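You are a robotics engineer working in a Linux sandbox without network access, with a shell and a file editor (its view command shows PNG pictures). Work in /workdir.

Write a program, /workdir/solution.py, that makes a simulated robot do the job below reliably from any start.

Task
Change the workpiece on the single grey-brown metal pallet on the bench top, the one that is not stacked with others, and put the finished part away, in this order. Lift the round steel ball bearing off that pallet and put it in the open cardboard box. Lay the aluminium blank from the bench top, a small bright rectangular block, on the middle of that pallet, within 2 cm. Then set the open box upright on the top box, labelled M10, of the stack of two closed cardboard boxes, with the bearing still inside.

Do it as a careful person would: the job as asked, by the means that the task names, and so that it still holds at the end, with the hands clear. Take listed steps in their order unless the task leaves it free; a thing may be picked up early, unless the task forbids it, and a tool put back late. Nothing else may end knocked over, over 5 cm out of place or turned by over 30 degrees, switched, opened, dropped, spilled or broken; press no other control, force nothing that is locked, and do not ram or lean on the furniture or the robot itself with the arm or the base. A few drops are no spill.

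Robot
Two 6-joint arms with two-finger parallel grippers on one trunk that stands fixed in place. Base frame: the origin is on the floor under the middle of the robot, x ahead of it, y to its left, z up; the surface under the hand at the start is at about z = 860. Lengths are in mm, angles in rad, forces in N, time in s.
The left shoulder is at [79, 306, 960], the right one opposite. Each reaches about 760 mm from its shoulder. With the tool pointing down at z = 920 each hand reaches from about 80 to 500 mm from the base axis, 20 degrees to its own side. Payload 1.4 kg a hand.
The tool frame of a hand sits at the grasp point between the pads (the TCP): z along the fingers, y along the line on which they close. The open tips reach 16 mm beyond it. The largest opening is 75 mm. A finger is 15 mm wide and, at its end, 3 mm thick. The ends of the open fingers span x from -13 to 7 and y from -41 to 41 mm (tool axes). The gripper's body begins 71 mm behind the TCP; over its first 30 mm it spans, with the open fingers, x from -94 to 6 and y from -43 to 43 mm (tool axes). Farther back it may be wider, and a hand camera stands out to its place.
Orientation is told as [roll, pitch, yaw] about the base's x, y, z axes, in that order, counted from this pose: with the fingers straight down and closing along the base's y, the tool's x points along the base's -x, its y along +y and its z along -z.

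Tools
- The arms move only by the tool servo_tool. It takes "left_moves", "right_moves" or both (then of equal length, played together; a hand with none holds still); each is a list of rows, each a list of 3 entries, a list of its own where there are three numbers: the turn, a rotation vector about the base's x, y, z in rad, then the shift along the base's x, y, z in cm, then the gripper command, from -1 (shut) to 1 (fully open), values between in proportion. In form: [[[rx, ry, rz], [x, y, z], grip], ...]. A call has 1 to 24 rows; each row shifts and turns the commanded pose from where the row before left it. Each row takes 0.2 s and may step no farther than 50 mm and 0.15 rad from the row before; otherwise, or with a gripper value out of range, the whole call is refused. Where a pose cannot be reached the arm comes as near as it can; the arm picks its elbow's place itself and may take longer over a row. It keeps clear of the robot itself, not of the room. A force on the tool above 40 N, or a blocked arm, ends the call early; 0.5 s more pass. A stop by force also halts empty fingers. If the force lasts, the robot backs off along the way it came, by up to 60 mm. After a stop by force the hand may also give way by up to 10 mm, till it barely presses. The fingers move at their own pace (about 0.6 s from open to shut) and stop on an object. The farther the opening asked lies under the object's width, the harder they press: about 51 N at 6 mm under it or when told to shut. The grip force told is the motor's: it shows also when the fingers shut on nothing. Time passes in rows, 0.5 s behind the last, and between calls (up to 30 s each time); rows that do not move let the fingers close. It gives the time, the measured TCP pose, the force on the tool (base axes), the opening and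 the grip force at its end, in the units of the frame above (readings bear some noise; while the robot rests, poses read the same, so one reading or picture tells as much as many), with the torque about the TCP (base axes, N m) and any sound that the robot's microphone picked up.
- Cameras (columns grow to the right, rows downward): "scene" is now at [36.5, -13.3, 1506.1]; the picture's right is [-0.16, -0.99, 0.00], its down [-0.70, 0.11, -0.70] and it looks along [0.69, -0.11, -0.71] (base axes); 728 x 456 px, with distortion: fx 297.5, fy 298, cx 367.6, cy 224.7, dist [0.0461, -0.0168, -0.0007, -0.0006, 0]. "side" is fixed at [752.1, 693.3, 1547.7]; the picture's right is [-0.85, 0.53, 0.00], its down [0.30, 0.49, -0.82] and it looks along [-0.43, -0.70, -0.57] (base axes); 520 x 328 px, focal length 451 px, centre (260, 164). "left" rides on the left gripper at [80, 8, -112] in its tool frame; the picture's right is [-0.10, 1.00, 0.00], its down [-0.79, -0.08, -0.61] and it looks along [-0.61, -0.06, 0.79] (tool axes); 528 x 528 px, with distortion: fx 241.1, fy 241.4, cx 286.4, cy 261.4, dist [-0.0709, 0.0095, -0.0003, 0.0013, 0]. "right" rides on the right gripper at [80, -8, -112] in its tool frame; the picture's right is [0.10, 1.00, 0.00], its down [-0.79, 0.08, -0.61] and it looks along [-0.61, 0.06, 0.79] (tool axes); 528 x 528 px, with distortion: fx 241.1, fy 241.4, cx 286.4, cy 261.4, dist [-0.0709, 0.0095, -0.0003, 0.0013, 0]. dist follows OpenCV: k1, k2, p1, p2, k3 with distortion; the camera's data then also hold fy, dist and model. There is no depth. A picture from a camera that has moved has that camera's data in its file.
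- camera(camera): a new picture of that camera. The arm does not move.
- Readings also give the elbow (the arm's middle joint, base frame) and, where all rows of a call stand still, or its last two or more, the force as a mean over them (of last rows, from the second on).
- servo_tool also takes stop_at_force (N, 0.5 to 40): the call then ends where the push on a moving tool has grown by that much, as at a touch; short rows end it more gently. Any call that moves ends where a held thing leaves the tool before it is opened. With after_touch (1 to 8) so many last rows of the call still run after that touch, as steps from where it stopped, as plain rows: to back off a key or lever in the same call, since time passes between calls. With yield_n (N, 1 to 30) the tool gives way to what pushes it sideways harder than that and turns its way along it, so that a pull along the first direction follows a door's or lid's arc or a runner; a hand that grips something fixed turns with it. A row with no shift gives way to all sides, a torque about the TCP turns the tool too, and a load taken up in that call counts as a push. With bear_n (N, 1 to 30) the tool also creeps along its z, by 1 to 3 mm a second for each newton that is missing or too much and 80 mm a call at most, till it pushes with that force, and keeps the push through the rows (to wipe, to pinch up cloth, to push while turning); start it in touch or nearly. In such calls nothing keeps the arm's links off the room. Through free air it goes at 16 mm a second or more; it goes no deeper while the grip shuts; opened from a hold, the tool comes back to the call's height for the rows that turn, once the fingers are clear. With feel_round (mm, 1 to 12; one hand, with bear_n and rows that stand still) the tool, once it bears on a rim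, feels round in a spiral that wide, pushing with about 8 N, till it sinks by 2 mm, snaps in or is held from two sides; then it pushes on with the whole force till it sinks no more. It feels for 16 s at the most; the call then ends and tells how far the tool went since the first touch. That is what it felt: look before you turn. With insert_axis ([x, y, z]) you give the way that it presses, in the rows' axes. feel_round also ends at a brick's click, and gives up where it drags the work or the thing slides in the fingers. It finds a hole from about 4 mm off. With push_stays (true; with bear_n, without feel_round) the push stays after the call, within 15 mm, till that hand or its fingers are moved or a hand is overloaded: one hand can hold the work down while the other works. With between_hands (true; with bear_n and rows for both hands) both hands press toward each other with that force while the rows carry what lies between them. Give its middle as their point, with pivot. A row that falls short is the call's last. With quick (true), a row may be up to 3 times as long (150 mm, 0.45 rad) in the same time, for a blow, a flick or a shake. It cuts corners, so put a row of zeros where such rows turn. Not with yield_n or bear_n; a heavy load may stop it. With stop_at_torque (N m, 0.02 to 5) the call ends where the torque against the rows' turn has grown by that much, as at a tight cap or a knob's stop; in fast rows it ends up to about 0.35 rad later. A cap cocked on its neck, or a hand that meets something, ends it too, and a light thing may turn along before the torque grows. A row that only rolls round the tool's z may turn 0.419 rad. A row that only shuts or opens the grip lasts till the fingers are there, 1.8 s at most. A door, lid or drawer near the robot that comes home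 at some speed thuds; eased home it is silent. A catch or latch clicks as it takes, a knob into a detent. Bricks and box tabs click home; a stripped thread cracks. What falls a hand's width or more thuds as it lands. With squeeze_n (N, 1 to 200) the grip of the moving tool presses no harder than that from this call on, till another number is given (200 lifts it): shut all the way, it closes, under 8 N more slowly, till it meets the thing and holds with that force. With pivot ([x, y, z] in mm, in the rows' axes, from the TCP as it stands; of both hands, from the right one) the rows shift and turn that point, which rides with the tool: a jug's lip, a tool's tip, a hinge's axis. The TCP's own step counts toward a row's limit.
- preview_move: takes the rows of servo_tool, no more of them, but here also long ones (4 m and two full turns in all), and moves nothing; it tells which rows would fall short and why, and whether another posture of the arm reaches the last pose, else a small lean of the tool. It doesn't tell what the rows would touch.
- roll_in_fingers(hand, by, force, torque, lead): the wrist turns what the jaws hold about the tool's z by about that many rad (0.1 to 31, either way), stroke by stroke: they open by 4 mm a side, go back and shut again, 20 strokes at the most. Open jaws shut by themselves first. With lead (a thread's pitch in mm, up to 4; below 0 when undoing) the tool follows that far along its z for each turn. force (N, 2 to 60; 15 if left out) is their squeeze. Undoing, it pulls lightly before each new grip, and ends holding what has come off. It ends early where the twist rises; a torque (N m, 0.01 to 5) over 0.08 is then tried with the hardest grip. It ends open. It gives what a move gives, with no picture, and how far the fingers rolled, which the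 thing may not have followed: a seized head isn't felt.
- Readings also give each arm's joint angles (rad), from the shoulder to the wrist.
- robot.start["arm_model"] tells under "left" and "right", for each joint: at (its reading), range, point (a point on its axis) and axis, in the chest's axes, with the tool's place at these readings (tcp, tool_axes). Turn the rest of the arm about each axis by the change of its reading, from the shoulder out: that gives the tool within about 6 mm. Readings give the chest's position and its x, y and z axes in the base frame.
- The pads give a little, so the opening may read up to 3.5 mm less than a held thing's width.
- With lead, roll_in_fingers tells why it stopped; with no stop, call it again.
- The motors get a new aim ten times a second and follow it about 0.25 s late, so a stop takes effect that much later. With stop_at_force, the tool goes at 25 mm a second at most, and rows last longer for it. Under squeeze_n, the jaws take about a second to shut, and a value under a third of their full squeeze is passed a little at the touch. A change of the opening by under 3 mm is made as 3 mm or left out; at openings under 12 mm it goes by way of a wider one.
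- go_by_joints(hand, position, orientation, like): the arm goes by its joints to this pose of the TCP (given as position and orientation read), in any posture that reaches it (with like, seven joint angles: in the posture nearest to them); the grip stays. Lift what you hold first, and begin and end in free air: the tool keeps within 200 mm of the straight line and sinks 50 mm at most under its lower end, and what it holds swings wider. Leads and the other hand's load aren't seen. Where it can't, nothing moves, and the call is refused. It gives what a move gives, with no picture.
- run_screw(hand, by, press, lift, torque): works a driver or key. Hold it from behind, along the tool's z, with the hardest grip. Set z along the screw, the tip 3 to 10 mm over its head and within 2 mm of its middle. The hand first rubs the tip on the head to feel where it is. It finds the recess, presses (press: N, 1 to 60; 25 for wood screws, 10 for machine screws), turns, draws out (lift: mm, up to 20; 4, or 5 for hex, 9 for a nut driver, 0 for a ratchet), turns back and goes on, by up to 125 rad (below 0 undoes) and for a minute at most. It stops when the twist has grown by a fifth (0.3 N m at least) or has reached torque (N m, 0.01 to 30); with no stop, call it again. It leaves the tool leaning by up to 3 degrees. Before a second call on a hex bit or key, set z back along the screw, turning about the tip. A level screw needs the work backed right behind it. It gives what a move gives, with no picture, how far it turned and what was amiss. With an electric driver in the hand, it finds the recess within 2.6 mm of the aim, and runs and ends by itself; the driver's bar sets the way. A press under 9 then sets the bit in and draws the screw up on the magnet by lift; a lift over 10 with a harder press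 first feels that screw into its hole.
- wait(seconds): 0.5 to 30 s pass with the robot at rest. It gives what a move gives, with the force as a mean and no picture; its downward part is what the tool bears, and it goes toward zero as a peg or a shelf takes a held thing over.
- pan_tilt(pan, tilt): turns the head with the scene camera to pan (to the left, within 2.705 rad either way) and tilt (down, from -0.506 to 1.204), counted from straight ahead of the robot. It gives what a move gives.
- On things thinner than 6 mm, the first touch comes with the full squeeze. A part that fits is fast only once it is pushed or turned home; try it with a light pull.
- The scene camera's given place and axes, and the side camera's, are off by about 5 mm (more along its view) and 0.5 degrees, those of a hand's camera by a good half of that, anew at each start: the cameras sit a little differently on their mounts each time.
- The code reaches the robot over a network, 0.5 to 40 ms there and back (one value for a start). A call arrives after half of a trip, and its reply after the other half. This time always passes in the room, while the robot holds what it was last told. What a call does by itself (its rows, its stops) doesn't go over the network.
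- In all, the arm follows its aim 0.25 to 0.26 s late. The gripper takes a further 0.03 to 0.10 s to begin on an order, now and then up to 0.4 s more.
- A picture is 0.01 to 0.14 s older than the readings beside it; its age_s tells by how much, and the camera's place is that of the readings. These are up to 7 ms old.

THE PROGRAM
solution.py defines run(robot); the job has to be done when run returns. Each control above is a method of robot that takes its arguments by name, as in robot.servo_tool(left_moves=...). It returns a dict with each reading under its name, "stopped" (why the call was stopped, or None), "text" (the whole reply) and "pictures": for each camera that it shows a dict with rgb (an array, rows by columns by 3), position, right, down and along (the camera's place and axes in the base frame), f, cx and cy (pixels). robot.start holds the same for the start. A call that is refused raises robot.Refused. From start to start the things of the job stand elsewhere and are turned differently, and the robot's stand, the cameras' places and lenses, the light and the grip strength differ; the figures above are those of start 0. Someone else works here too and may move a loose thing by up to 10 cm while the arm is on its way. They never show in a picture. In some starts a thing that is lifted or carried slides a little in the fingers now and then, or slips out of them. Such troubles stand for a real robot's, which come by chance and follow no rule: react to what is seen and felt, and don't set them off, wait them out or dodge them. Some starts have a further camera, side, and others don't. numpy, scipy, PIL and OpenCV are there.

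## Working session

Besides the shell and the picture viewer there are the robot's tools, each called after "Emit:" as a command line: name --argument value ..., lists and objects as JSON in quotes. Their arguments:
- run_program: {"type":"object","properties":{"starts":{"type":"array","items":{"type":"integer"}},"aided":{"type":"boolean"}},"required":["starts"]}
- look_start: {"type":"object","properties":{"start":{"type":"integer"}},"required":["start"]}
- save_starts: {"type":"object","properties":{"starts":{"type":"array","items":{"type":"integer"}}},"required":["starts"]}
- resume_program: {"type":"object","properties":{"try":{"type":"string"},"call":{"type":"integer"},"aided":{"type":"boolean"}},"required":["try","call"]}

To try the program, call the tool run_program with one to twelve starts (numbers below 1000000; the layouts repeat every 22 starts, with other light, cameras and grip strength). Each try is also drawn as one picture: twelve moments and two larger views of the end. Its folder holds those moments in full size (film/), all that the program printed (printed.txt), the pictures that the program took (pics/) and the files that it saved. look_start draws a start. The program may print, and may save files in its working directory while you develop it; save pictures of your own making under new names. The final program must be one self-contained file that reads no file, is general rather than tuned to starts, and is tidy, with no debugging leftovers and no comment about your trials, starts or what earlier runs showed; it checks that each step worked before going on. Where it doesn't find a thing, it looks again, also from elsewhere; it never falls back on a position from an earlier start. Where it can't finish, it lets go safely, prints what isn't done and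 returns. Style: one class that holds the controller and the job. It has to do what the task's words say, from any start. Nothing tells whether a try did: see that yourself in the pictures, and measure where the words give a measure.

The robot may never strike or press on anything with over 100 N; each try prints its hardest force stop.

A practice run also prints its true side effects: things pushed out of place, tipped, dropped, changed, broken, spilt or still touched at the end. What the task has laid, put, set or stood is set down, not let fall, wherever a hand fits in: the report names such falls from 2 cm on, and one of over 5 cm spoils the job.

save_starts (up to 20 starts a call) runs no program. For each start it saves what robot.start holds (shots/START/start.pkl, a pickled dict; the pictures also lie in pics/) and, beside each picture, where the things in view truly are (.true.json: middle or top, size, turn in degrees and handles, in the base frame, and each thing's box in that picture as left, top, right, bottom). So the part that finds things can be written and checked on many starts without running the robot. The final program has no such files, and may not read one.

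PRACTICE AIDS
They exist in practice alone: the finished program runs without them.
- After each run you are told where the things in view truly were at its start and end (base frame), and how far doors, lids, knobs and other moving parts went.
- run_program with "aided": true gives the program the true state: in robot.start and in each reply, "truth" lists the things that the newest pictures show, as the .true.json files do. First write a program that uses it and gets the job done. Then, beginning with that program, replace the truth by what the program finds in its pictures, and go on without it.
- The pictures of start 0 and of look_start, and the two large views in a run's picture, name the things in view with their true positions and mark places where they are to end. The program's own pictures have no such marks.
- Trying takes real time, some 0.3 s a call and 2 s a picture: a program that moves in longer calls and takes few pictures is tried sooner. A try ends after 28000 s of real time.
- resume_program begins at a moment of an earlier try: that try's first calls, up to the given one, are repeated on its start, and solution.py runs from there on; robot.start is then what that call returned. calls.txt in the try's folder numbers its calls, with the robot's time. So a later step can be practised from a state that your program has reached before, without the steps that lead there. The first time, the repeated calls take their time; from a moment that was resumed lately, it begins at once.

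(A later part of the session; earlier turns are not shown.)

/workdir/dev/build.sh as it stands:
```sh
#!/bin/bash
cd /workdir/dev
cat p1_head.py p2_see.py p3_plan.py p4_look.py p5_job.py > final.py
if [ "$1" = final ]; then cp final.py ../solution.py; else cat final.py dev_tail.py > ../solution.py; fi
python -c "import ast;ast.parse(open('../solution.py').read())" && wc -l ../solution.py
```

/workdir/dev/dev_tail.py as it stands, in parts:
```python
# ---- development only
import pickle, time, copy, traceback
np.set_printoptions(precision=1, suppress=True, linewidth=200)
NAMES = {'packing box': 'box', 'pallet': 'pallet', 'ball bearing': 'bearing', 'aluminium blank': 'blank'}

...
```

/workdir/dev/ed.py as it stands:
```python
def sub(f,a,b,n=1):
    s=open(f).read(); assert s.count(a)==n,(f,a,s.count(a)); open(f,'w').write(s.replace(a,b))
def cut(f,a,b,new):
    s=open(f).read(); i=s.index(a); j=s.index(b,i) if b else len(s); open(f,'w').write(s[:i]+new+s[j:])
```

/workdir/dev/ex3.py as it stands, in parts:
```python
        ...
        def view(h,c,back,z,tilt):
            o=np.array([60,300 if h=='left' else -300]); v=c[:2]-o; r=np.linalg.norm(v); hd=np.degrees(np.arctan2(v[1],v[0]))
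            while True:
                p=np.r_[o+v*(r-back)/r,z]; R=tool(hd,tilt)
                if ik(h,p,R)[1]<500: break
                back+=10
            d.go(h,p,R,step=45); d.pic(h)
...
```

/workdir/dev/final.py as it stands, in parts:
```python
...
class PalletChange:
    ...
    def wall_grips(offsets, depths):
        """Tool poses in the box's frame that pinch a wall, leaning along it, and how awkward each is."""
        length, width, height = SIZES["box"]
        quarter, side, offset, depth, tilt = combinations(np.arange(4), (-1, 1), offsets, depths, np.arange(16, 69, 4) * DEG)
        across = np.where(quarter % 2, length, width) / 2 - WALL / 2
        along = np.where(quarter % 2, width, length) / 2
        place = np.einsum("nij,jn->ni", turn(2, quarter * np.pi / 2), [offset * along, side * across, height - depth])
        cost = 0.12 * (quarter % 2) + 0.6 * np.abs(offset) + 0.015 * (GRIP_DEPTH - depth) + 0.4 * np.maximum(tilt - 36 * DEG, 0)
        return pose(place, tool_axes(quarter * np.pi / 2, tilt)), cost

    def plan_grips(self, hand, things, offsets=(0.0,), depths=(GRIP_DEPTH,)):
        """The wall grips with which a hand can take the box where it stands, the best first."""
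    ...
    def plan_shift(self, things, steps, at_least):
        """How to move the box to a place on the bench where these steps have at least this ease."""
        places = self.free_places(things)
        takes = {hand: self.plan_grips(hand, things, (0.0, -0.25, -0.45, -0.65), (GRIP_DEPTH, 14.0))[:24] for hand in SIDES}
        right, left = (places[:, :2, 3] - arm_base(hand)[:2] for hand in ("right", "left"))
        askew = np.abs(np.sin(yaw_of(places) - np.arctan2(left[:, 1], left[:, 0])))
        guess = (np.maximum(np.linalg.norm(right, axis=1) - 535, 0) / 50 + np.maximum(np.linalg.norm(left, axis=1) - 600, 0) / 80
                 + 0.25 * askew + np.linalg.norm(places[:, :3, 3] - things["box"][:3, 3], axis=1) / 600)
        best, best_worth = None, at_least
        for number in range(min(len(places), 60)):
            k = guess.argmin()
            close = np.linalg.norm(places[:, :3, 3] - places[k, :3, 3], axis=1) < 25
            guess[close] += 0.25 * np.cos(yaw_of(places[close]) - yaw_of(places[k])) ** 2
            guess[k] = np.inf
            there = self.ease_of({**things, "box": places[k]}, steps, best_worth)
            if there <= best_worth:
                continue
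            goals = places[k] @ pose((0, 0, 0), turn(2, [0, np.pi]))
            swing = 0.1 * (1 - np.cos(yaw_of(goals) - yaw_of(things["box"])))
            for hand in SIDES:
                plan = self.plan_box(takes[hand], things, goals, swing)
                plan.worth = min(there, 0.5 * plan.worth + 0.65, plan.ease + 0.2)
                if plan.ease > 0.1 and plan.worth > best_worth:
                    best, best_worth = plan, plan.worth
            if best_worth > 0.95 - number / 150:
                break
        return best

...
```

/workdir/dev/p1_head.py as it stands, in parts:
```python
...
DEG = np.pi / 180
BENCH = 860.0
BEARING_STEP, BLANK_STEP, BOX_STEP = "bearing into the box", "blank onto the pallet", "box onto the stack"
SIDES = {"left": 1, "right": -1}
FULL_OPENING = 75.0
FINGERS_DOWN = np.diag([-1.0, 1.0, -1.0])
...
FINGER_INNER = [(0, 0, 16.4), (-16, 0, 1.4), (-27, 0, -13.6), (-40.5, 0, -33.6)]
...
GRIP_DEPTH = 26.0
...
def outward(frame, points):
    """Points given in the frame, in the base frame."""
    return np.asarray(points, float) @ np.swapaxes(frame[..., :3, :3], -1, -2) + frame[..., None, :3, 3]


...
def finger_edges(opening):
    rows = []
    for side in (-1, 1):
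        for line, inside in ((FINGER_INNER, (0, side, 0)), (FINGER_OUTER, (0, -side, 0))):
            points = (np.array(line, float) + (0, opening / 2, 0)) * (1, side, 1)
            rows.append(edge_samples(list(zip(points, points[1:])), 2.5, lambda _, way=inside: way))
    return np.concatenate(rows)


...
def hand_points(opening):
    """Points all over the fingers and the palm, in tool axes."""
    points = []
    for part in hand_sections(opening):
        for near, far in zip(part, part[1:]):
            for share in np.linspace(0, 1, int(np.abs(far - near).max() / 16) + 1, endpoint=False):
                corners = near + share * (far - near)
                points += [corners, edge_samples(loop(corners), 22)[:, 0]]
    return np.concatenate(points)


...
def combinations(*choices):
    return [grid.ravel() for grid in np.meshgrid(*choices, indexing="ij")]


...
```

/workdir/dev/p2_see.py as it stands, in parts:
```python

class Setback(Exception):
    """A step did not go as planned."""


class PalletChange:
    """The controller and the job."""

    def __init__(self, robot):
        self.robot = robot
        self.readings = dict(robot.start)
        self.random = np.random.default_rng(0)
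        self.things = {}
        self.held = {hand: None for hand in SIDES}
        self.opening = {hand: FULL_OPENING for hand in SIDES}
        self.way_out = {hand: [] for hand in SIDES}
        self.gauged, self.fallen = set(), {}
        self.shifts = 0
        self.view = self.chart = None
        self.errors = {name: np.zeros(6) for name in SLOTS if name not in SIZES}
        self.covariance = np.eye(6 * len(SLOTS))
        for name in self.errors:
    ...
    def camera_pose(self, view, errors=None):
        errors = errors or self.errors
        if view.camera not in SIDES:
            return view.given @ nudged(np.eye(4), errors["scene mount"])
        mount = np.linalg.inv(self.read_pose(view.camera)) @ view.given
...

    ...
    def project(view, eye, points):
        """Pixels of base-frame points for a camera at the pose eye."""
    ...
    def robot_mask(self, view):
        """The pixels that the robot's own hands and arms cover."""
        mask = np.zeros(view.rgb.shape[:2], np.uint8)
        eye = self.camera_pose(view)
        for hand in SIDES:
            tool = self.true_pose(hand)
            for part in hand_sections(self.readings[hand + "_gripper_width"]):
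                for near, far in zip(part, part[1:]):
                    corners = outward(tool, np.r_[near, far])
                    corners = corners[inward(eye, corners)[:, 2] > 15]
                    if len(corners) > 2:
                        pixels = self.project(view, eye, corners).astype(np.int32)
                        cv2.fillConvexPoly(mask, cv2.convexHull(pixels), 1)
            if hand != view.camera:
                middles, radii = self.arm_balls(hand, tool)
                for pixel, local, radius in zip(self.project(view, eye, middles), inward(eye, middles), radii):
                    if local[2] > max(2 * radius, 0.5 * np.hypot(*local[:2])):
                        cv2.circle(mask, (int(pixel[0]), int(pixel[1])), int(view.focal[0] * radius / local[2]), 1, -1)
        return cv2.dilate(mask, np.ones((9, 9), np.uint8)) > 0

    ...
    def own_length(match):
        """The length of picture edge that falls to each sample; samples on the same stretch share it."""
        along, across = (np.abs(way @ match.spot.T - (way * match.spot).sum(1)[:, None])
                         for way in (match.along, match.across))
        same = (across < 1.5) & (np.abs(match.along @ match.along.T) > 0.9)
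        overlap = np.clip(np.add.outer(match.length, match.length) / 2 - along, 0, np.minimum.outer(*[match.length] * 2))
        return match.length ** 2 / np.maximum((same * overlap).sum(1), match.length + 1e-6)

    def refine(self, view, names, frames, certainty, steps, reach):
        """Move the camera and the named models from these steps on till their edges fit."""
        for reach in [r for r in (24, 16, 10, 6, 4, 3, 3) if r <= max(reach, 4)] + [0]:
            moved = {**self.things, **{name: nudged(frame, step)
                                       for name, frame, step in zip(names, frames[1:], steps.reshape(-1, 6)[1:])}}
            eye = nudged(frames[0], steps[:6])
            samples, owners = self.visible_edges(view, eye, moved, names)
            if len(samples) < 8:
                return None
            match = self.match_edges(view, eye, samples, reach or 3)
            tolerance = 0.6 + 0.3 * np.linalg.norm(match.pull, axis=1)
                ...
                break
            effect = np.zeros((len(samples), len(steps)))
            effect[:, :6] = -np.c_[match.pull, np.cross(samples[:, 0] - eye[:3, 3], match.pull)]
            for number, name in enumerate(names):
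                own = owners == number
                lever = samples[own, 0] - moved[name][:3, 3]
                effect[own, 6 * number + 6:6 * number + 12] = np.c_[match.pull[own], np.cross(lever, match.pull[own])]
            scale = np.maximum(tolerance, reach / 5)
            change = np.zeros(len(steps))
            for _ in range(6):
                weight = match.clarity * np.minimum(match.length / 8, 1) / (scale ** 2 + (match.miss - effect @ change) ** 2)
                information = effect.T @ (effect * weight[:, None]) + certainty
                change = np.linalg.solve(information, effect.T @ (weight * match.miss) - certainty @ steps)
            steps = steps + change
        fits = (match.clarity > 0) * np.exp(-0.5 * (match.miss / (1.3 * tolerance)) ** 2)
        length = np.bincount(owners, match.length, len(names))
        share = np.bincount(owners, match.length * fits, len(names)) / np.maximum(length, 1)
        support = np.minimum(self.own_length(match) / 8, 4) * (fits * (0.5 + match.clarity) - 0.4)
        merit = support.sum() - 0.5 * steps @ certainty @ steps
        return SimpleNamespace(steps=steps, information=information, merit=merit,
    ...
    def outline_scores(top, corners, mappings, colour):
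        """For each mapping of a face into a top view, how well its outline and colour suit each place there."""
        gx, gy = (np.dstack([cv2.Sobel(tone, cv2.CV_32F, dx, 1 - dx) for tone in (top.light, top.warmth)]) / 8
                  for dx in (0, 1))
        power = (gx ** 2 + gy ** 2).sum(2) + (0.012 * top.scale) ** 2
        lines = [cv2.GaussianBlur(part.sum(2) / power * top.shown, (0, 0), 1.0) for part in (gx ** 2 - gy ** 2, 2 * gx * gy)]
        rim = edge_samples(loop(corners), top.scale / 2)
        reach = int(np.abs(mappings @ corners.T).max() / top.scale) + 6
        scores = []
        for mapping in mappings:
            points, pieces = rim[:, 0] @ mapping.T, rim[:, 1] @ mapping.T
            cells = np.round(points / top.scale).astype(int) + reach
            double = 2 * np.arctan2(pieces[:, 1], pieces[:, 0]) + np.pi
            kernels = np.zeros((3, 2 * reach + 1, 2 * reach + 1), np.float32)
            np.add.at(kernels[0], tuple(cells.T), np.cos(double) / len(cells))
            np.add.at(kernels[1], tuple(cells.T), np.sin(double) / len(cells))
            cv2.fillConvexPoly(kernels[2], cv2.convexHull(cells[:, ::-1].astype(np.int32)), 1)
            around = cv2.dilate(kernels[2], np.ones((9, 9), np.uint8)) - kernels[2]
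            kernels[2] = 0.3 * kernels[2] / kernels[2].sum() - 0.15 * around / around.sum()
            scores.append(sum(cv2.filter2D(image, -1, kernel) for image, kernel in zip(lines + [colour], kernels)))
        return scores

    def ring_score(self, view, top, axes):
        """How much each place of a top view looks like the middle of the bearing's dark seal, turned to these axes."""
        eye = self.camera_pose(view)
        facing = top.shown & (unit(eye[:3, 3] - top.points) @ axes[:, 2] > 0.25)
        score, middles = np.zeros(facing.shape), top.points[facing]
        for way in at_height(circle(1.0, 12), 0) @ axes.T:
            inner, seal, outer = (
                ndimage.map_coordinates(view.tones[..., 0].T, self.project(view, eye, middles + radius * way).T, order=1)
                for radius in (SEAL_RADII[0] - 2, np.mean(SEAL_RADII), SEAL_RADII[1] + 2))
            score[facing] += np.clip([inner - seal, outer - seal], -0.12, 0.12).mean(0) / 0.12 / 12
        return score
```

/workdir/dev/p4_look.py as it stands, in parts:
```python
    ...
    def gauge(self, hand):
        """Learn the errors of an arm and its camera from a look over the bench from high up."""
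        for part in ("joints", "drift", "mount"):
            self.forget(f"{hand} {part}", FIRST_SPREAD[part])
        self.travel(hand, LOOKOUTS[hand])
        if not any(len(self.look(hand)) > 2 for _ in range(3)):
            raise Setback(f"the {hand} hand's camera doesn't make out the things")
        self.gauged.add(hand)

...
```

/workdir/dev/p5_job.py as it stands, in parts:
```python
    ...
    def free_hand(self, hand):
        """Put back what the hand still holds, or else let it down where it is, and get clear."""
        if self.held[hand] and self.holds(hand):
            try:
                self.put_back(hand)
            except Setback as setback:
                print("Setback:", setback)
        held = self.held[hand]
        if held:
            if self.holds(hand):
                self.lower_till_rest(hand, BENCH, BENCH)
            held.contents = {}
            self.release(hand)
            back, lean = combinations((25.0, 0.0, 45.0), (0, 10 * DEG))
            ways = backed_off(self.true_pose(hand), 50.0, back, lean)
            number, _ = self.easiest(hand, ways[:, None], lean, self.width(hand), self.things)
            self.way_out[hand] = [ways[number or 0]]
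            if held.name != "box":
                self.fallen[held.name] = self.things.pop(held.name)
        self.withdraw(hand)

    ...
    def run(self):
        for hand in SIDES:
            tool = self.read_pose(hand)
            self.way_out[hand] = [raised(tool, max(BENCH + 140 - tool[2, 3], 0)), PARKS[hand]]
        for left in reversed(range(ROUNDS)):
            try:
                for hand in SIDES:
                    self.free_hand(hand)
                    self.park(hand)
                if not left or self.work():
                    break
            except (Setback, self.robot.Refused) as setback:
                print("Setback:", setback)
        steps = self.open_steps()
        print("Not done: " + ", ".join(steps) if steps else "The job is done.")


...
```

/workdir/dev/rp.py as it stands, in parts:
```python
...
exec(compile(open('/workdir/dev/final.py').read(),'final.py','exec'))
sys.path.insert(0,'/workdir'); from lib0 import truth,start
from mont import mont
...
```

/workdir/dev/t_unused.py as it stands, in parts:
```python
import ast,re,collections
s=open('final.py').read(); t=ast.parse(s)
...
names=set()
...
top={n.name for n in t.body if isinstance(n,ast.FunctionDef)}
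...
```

```bash
cd /workdir/dev; cat > e1.py <<'EOF'
from ed import *
import re
sub('p1_head.py', '''
class Setback(Exception):
    """A step did not go as planned."""


class PalletChange:
    """The controller and the job."""
''', '''

class PalletChange:
    """The controller and the job.

    A step that doesn't go as planned raises RuntimeError.  The hands then put back what they hold,
    the bench is looked over anew, and the work goes on from what is seen.
    """
''') if 'class Setback' in open('p1_head.py').read() else sub('p2_see.py', '''
class Setback(Exception):
    """A step did not go as planned."""


class PalletChange:
    """The controller and the job."""
''', '''

class PalletChange:
    """The controller and the job.

    A step that doesn't go as planned raises RuntimeError.  The hands then put back what they hold,
    the bench is looked over anew, and the work goes on from what is seen.
    """
''')
for f in ('p4_look.py','p5_job.py'):
    s=open(f).read(); s=s.replace('raise Setback','raise RuntimeError').replace('except Setback','except RuntimeError').replace('(Setback,','(RuntimeError,'); open(f,'w').write(s)
sub('p1_head.py','for line, inside in ((FINGER_INNER','for border, inside in ((FINGER_INNER')
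sub('p1_head.py','np.array(line, float) + (0, opening','np.array(border, float) + (0, opening')
sub('p1_head.py','''        for near, far in zip(part, part[1:]):
            for share in np.linspace(0, 1, int(np.abs(far - near).max() / 16) + 1, endpoint=False):
                corners = near + share * (far - near)
''','''        for front, back in zip(part, part[1:]):
            for share in np.linspace(0, 1, int(np.abs(back - front).max() / 16) + 1, endpoint=False):
                corners = front + share * (back - front)
''')
sub('p2_see.py','''                for near, far in zip(part, part[1:]):
                    corners = outward(tool, np.r_[near, far])
''','''                for front, back in zip(part, part[1:]):
                    corners = outward(tool, np.r_[front, back])
''')
sub('p2_see.py','''        overlap = np.clip(np.add.outer(match.length, match.length) / 2 - along, 0, np.minimum.outer(*[match.length] * 2))
''','''        shorter = np.minimum.outer(match.length, match.length)
        overlap = np.clip(np.add.outer(match.length, match.length) / 2 - along, 0, shorter)
''')
sub('p2_see.py','''            change = np.zeros(len(steps))
            for _ in range(6):
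                weight = match.clarity * np.minimum(match.length / 8, 1) / (scale ** 2 + (match.miss - effect @ change) ** 2)
''','''            trust = match.clarity * np.minimum(match.length / 8, 1)
            change = np.zeros(len(steps))
            for _ in range(6):
                weight = trust / (scale ** 2 + (match.miss - effect @ change) ** 2)
''')
sub('p2_see.py','''    def refine(self, view, names, frames, certainty, steps, reach):''','''    def refine(self, view, names, frames, certainty, steps, widest):''')
sub('p2_see.py','if r <= max(reach, 4)]','if r <= max(widest, 4)]')
sub('p2_see.py','''        lines = [cv2.GaussianBlur(part.sum(2) / power * top.shown, (0, 0), 1.0) for part in (gx ** 2 - gy ** 2, 2 * gx * gy)]
''','''        lines = [cv2.GaussianBlur(part.sum(2) / power * top.shown, (0, 0), 1.0)
                 for part in (gx ** 2 - gy ** 2, 2 * gx * gy)]
''')
sub('p2_see.py','''            inner, seal, outer = (
                ndimage.map_coordinates(view.tones[..., 0].T, self.project(view, eye, middles + radius * way).T, order=1)
''','''            inner, seal, outer = (
                ndimage.map_coordinates(light, self.project(view, eye, middles + radius * way).T, order=1)
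''')
sub('p2_see.py','''        eye = self.camera_pose(view)
        facing = top.shown''','''        eye, light = self.camera_pose(view), view.tones[..., 0].T
        facing = top.shown''')
sub('p3_plan.py','''        quarter, side, offset, depth, tilt = combinations(np.arange(4), (-1, 1), offsets, depths, np.arange(16, 69, 4) * DEG)
''','''        tilts = np.arange(16, 69, 4) * DEG
        quarter, side, offset, depth, tilt = combinations(np.arange(4), (-1, 1), offsets, depths, tilts)
''')
sub('p3_plan.py','''        cost = 0.12 * (quarter % 2) + 0.6 * np.abs(offset) + 0.015 * (GRIP_DEPTH - depth) + 0.4 * np.maximum(tilt - 36 * DEG, 0)
''','''        cost = (0.12 * (quarter % 2) + 0.6 * np.abs(offset) + 0.015 * (GRIP_DEPTH - depth)
                + 0.4 * np.maximum(tilt - 36 * DEG, 0))
''')
sub('p3_plan.py','''        takes = {hand: self.plan_grips(hand, things, (0.0, -0.25, -0.45, -0.65), (GRIP_DEPTH, 14.0))[:24] for hand in SIDES}
''','''        takes = {hand: self.plan_grips(hand, things, (0.0, -0.25, -0.45, -0.65), (GRIP_DEPTH, 14.0))[:24]
                 for hand in SIDES}
''')
sub('p3_plan.py','''        guess = (np.maximum(np.linalg.norm(right, axis=1) - 535, 0) / 50 + np.maximum(np.linalg.norm(left, axis=1) - 600, 0) / 80
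''','''        guess = (np.maximum(np.linalg.norm(right, axis=1) - 535, 0) / 50
                 + np.maximum(np.linalg.norm(left, axis=1) - 600, 0) / 80
''')
sub('dev_tail.py','import pickle, time, copy, traceback\n','import pickle, time, copy, traceback\nSetback = RuntimeError\n')
sub('rp.py',"sys.path.insert(0,'/workdir')","Setback=RuntimeError\nsys.path.insert(0,'/workdir')")
EOF
python e1.py && ./build.sh; python t_unused.py; awk 'length>120{print FILENAME": "FNR": "length}' p*.py; grep -n "Setback" final.py; sed -n 318,372p final.py
```

```text
1777 ../solution.py
once: ['__init__']
1585:                print("Setback:", setback)
1664:                print("Setback:", setback)
# The filter's state, six numbers to a slot, and how well each is known at first.
SLOTS = ["scene mount"] + [f"{hand} {part}" for hand in SIDES for part in ("joints", "drift", "mount")] + list(SIZES)
SLOT = {name: slice(6 * i, 6 * i + 6) for i, name in enumerate(SLOTS)}
FIRST_SPREAD = {"scene mount": (5, 5, 8, 0.6 * DEG, 0.6 * DEG, 0.6 * DEG),
                "joints": np.array([0.7, 0.7, 1.0, 2.5, 2.5, 2.0]) * DEG,
                "drift": (5, 5, 7, 0.4 * DEG, 0.4 * DEG, 0.4 * DEG),
                "mount": (3, 3, 4, 0.35 * DEG, 0.35 * DEG, 0.35 * DEG)}

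DRIFT = (2, 2, 2, 0.4 * DEG, 0.4 * DEG, 0.4 * DEG)
RESTLESS = (1.5, 1.5, 0, 0, 0, 0.7 * DEG)
CREEP = (1.5, 1, 1.5, 0.8 * DEG, 1 * DEG, 0.8 * DEG)
SLIDE = (7, 1.5, 7, 2.5 * DEG, 5 * DEG, 2.5 * DEG)

# Finding: the middle and size of the searched area, and how well a thing has to suit a picture.
WORK_AREA = (600, 0), (720, 1240)
FARTHEST = 810.0
GOOD_FIT, CLOSE_FIT, CLEAR_GAIN = 0.55, 0.8, 4.0
PLAIN_VIEW = 130.0
LEAST_WORTH = {"top box": 1.6, "box": 1.6, "pallet": 1.42, "blank": 1.58, "bearing": 1.45}
HEAD_VIEWS = [(0.0, 0.9), (-0.35, 0.75), (0.35, 0.75)]

# A part that has fallen may lean or stand on edge, somewhere in an area round the place of its fall.
TIPPED = 20 * DEG
FALL_AREAS = {"bearing": (400, 400), "blank": (170, 170)}
TIPPED_AXES = {
    "bearing": [turn(2, way * DEG) @ turn(1, tilt * DEG) for way in range(0, 360, 15) for tilt in (42, 58, 74, 90)],
    "blank": [turn(axis, tilt * DEG) for axis in (0, 1) for tilt in (34, 52, 70, 90)]}

# Moving: mm to a row, and where the hands wait and look out.
ROUNDS = 20
SLOW, STEADY, BRISK = 12.0, 22.0, 40.0
PARKS = {hand: pose((210, 490 * side, 1080), tool_axes(50 * DEG * side, 20 * DEG)) for hand, side in SIDES.items()}
LOOKOUTS = {"left": pose((330, 200, 1130), tool_axes(-25 * DEG, 35 * DEG)),
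            "right": pose((330, -200, 1100), tool_axes(25 * DEG, 30 * DEG))}


class PalletChange:
    """The controller and the job.

    A step that doesn't go as planned raises RuntimeError.  The hands then put back what they hold,
    the bench is looked over anew, and the work goes on from what is seen.
    """

    def __init__(self, robot):
        self.robot = robot
        self.readings = dict(robot.start)
        self.random = np.random.default_rng(0)
        self.things = {}
        self.held = {hand: None for hand in SIDES}
        self.opening = {hand: FULL_OPENING for hand in SIDES}
        self.way_out = {hand: [] for hand in SIDES}
        self.gauged, self.fallen = set(), {}
        self.shifts = 0
        self.view = self.chart = None
        self.errors = {name: np.zeros(6) for name in SLOTS if name not in SIZES}
```

```bash
cd /workdir/dev; cat > e1.py <<'EOF'
from ed import *
sub('p1_head.py', '''
DRIFT = (2, 2''', '''
# How much less sure the filter gets of an arm that moves, of a resting thing, and of a held one that creeps or slides.
DRIFT = (2, 2''')
sub('p1_head.py', '''# Moving: mm to a row, and where the hands wait and look out.
ROUNDS = 20
''', '''# Moving: mm to a row, and where the hands wait and look out.
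''')
sub('p1_head.py', '''BEARING_STEP, BLANK_STEP, BOX_STEP = "bearing into the box", "blank onto the pallet", "box onto the stack"
''', '''BEARING_STEP, BLANK_STEP, BOX_STEP = "bearing into the box", "blank onto the pallet", "box onto the stack"
ROUNDS = 20
''')
EOF
python e1.py && ./build.sh; cat t_health.py; cat t_end.py
```

```text
1778 ../solution.py
import sys,glob,re,pickle,numpy as np
for d in sorted(sum((glob.glob('/workdir/runs/%s*'%a) for a in sys.argv[1:]),[])):
    L=open(d+'/notes.txt').read().split('\n'); out=[]; maxF=0; seq=''
    for i,l in enumerate(L):
        n=l.split()[0] if l.split() else ''
        m=re.search(r'(PICK \w+|MOVE_BOX \w+|PUT_BACK|SETBACK)',l)
        if m: seq+={'PICK bearing':'r','PICK blank':'k','MOVE_BOX bench':'b','MOVE_BOX top':'T','PUT_BACK':'P','SETBACK':'!'}[m.group(1)]
        if ' OFF ' in l: out.append(n+' '+re.sub(' +',' ',l[l.index('OFF'):]))
        if 'MISS' in l: out.append(n+' '+re.search(r'look \w+',l).group(0)+' '+re.search(r'MISS \[.*?\]',l).group(0))
        if 'Traceback' in l: out.append('TRACEBACK')
        for m in re.finditer(r'(\w+)\[([^\]]*)\] tilt (\d+)/(\d+)',l):
            if abs(int(m.group(3))-int(m.group(4)))>3: out.append('%s %s tilt %s/%s'%(n,m.group(1),m.group(3),m.group(4)))
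        m=re.search(r'F \[([^\]]*)\]',l)
        if m:
            F=np.linalg.norm([float(x) for x in m.group(1).split()]); maxF=max(maxF,F)
            if F>17: out.append('%s F%.0f'%(n,F))
        if 'RELEASE' in l and 'SETBACK' not in L[i-1]:
            g=[float(x) for x in re.search(r'got \[([^\]]*)\]',L[i+1]).group(1).split()]
            if np.linalg.norm(g)>5: out.append('%s jump %s'%(n,g))
        if 'SET_DOWN' in l:
            for j in (1,2):
                m=re.search(r'tilt (\d+)/(\d+)',L[i-j])
                if m and 'box[' in L[i-j] and j==1 and int(m.group(2))>3: out.append('%s setdown tilt %s'%(n,m.group(2)))
    print(d.split('/')[-1],seq,'F%.0f'%maxF,'; '.join(out))
from rp import *
exec("NAMES"+open('dev_tail.py').read().split("\nNAMES")[1].split("class Logged")[0])
np.set_printoptions(precision=1,suppress=True,linewidth=170)
for d in sorted(glob.glob('/workdir/runs/%s*'%sys.argv[1])):
    D=pickle.load(open(d+'/log.pkl','rb')); S=D['snaps']
    k=max(i for i,s in enumerate(S) if s['after']['held']['right'] and s['after']['held']['right'].name=='blank')
    def rel(s):
        T=s['after']['things']; tr=truth_of(s['rep'])
        est=outward(T['blank'],[(0,0,10)])[0][:2]-T['pallet'][:2,3]
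        return '%s/%s'%(est,np.array(tr['blank']['centre'][:2])-tr['pallet']['centre'][:2]-(9,0) if 'blank' in tr and 'pallet' in tr else None)
    F=max(np.linalg.norm(r[h+'_ft_force']) for n,_,r in D['log'] for h in SIDES if h+'_ft_force' in r)
    print(d[-8:],'above',rel(S[k]),'after',rel(S[k+1]),'survey',rel(S[k+2]),'F %.0f'%F)
```

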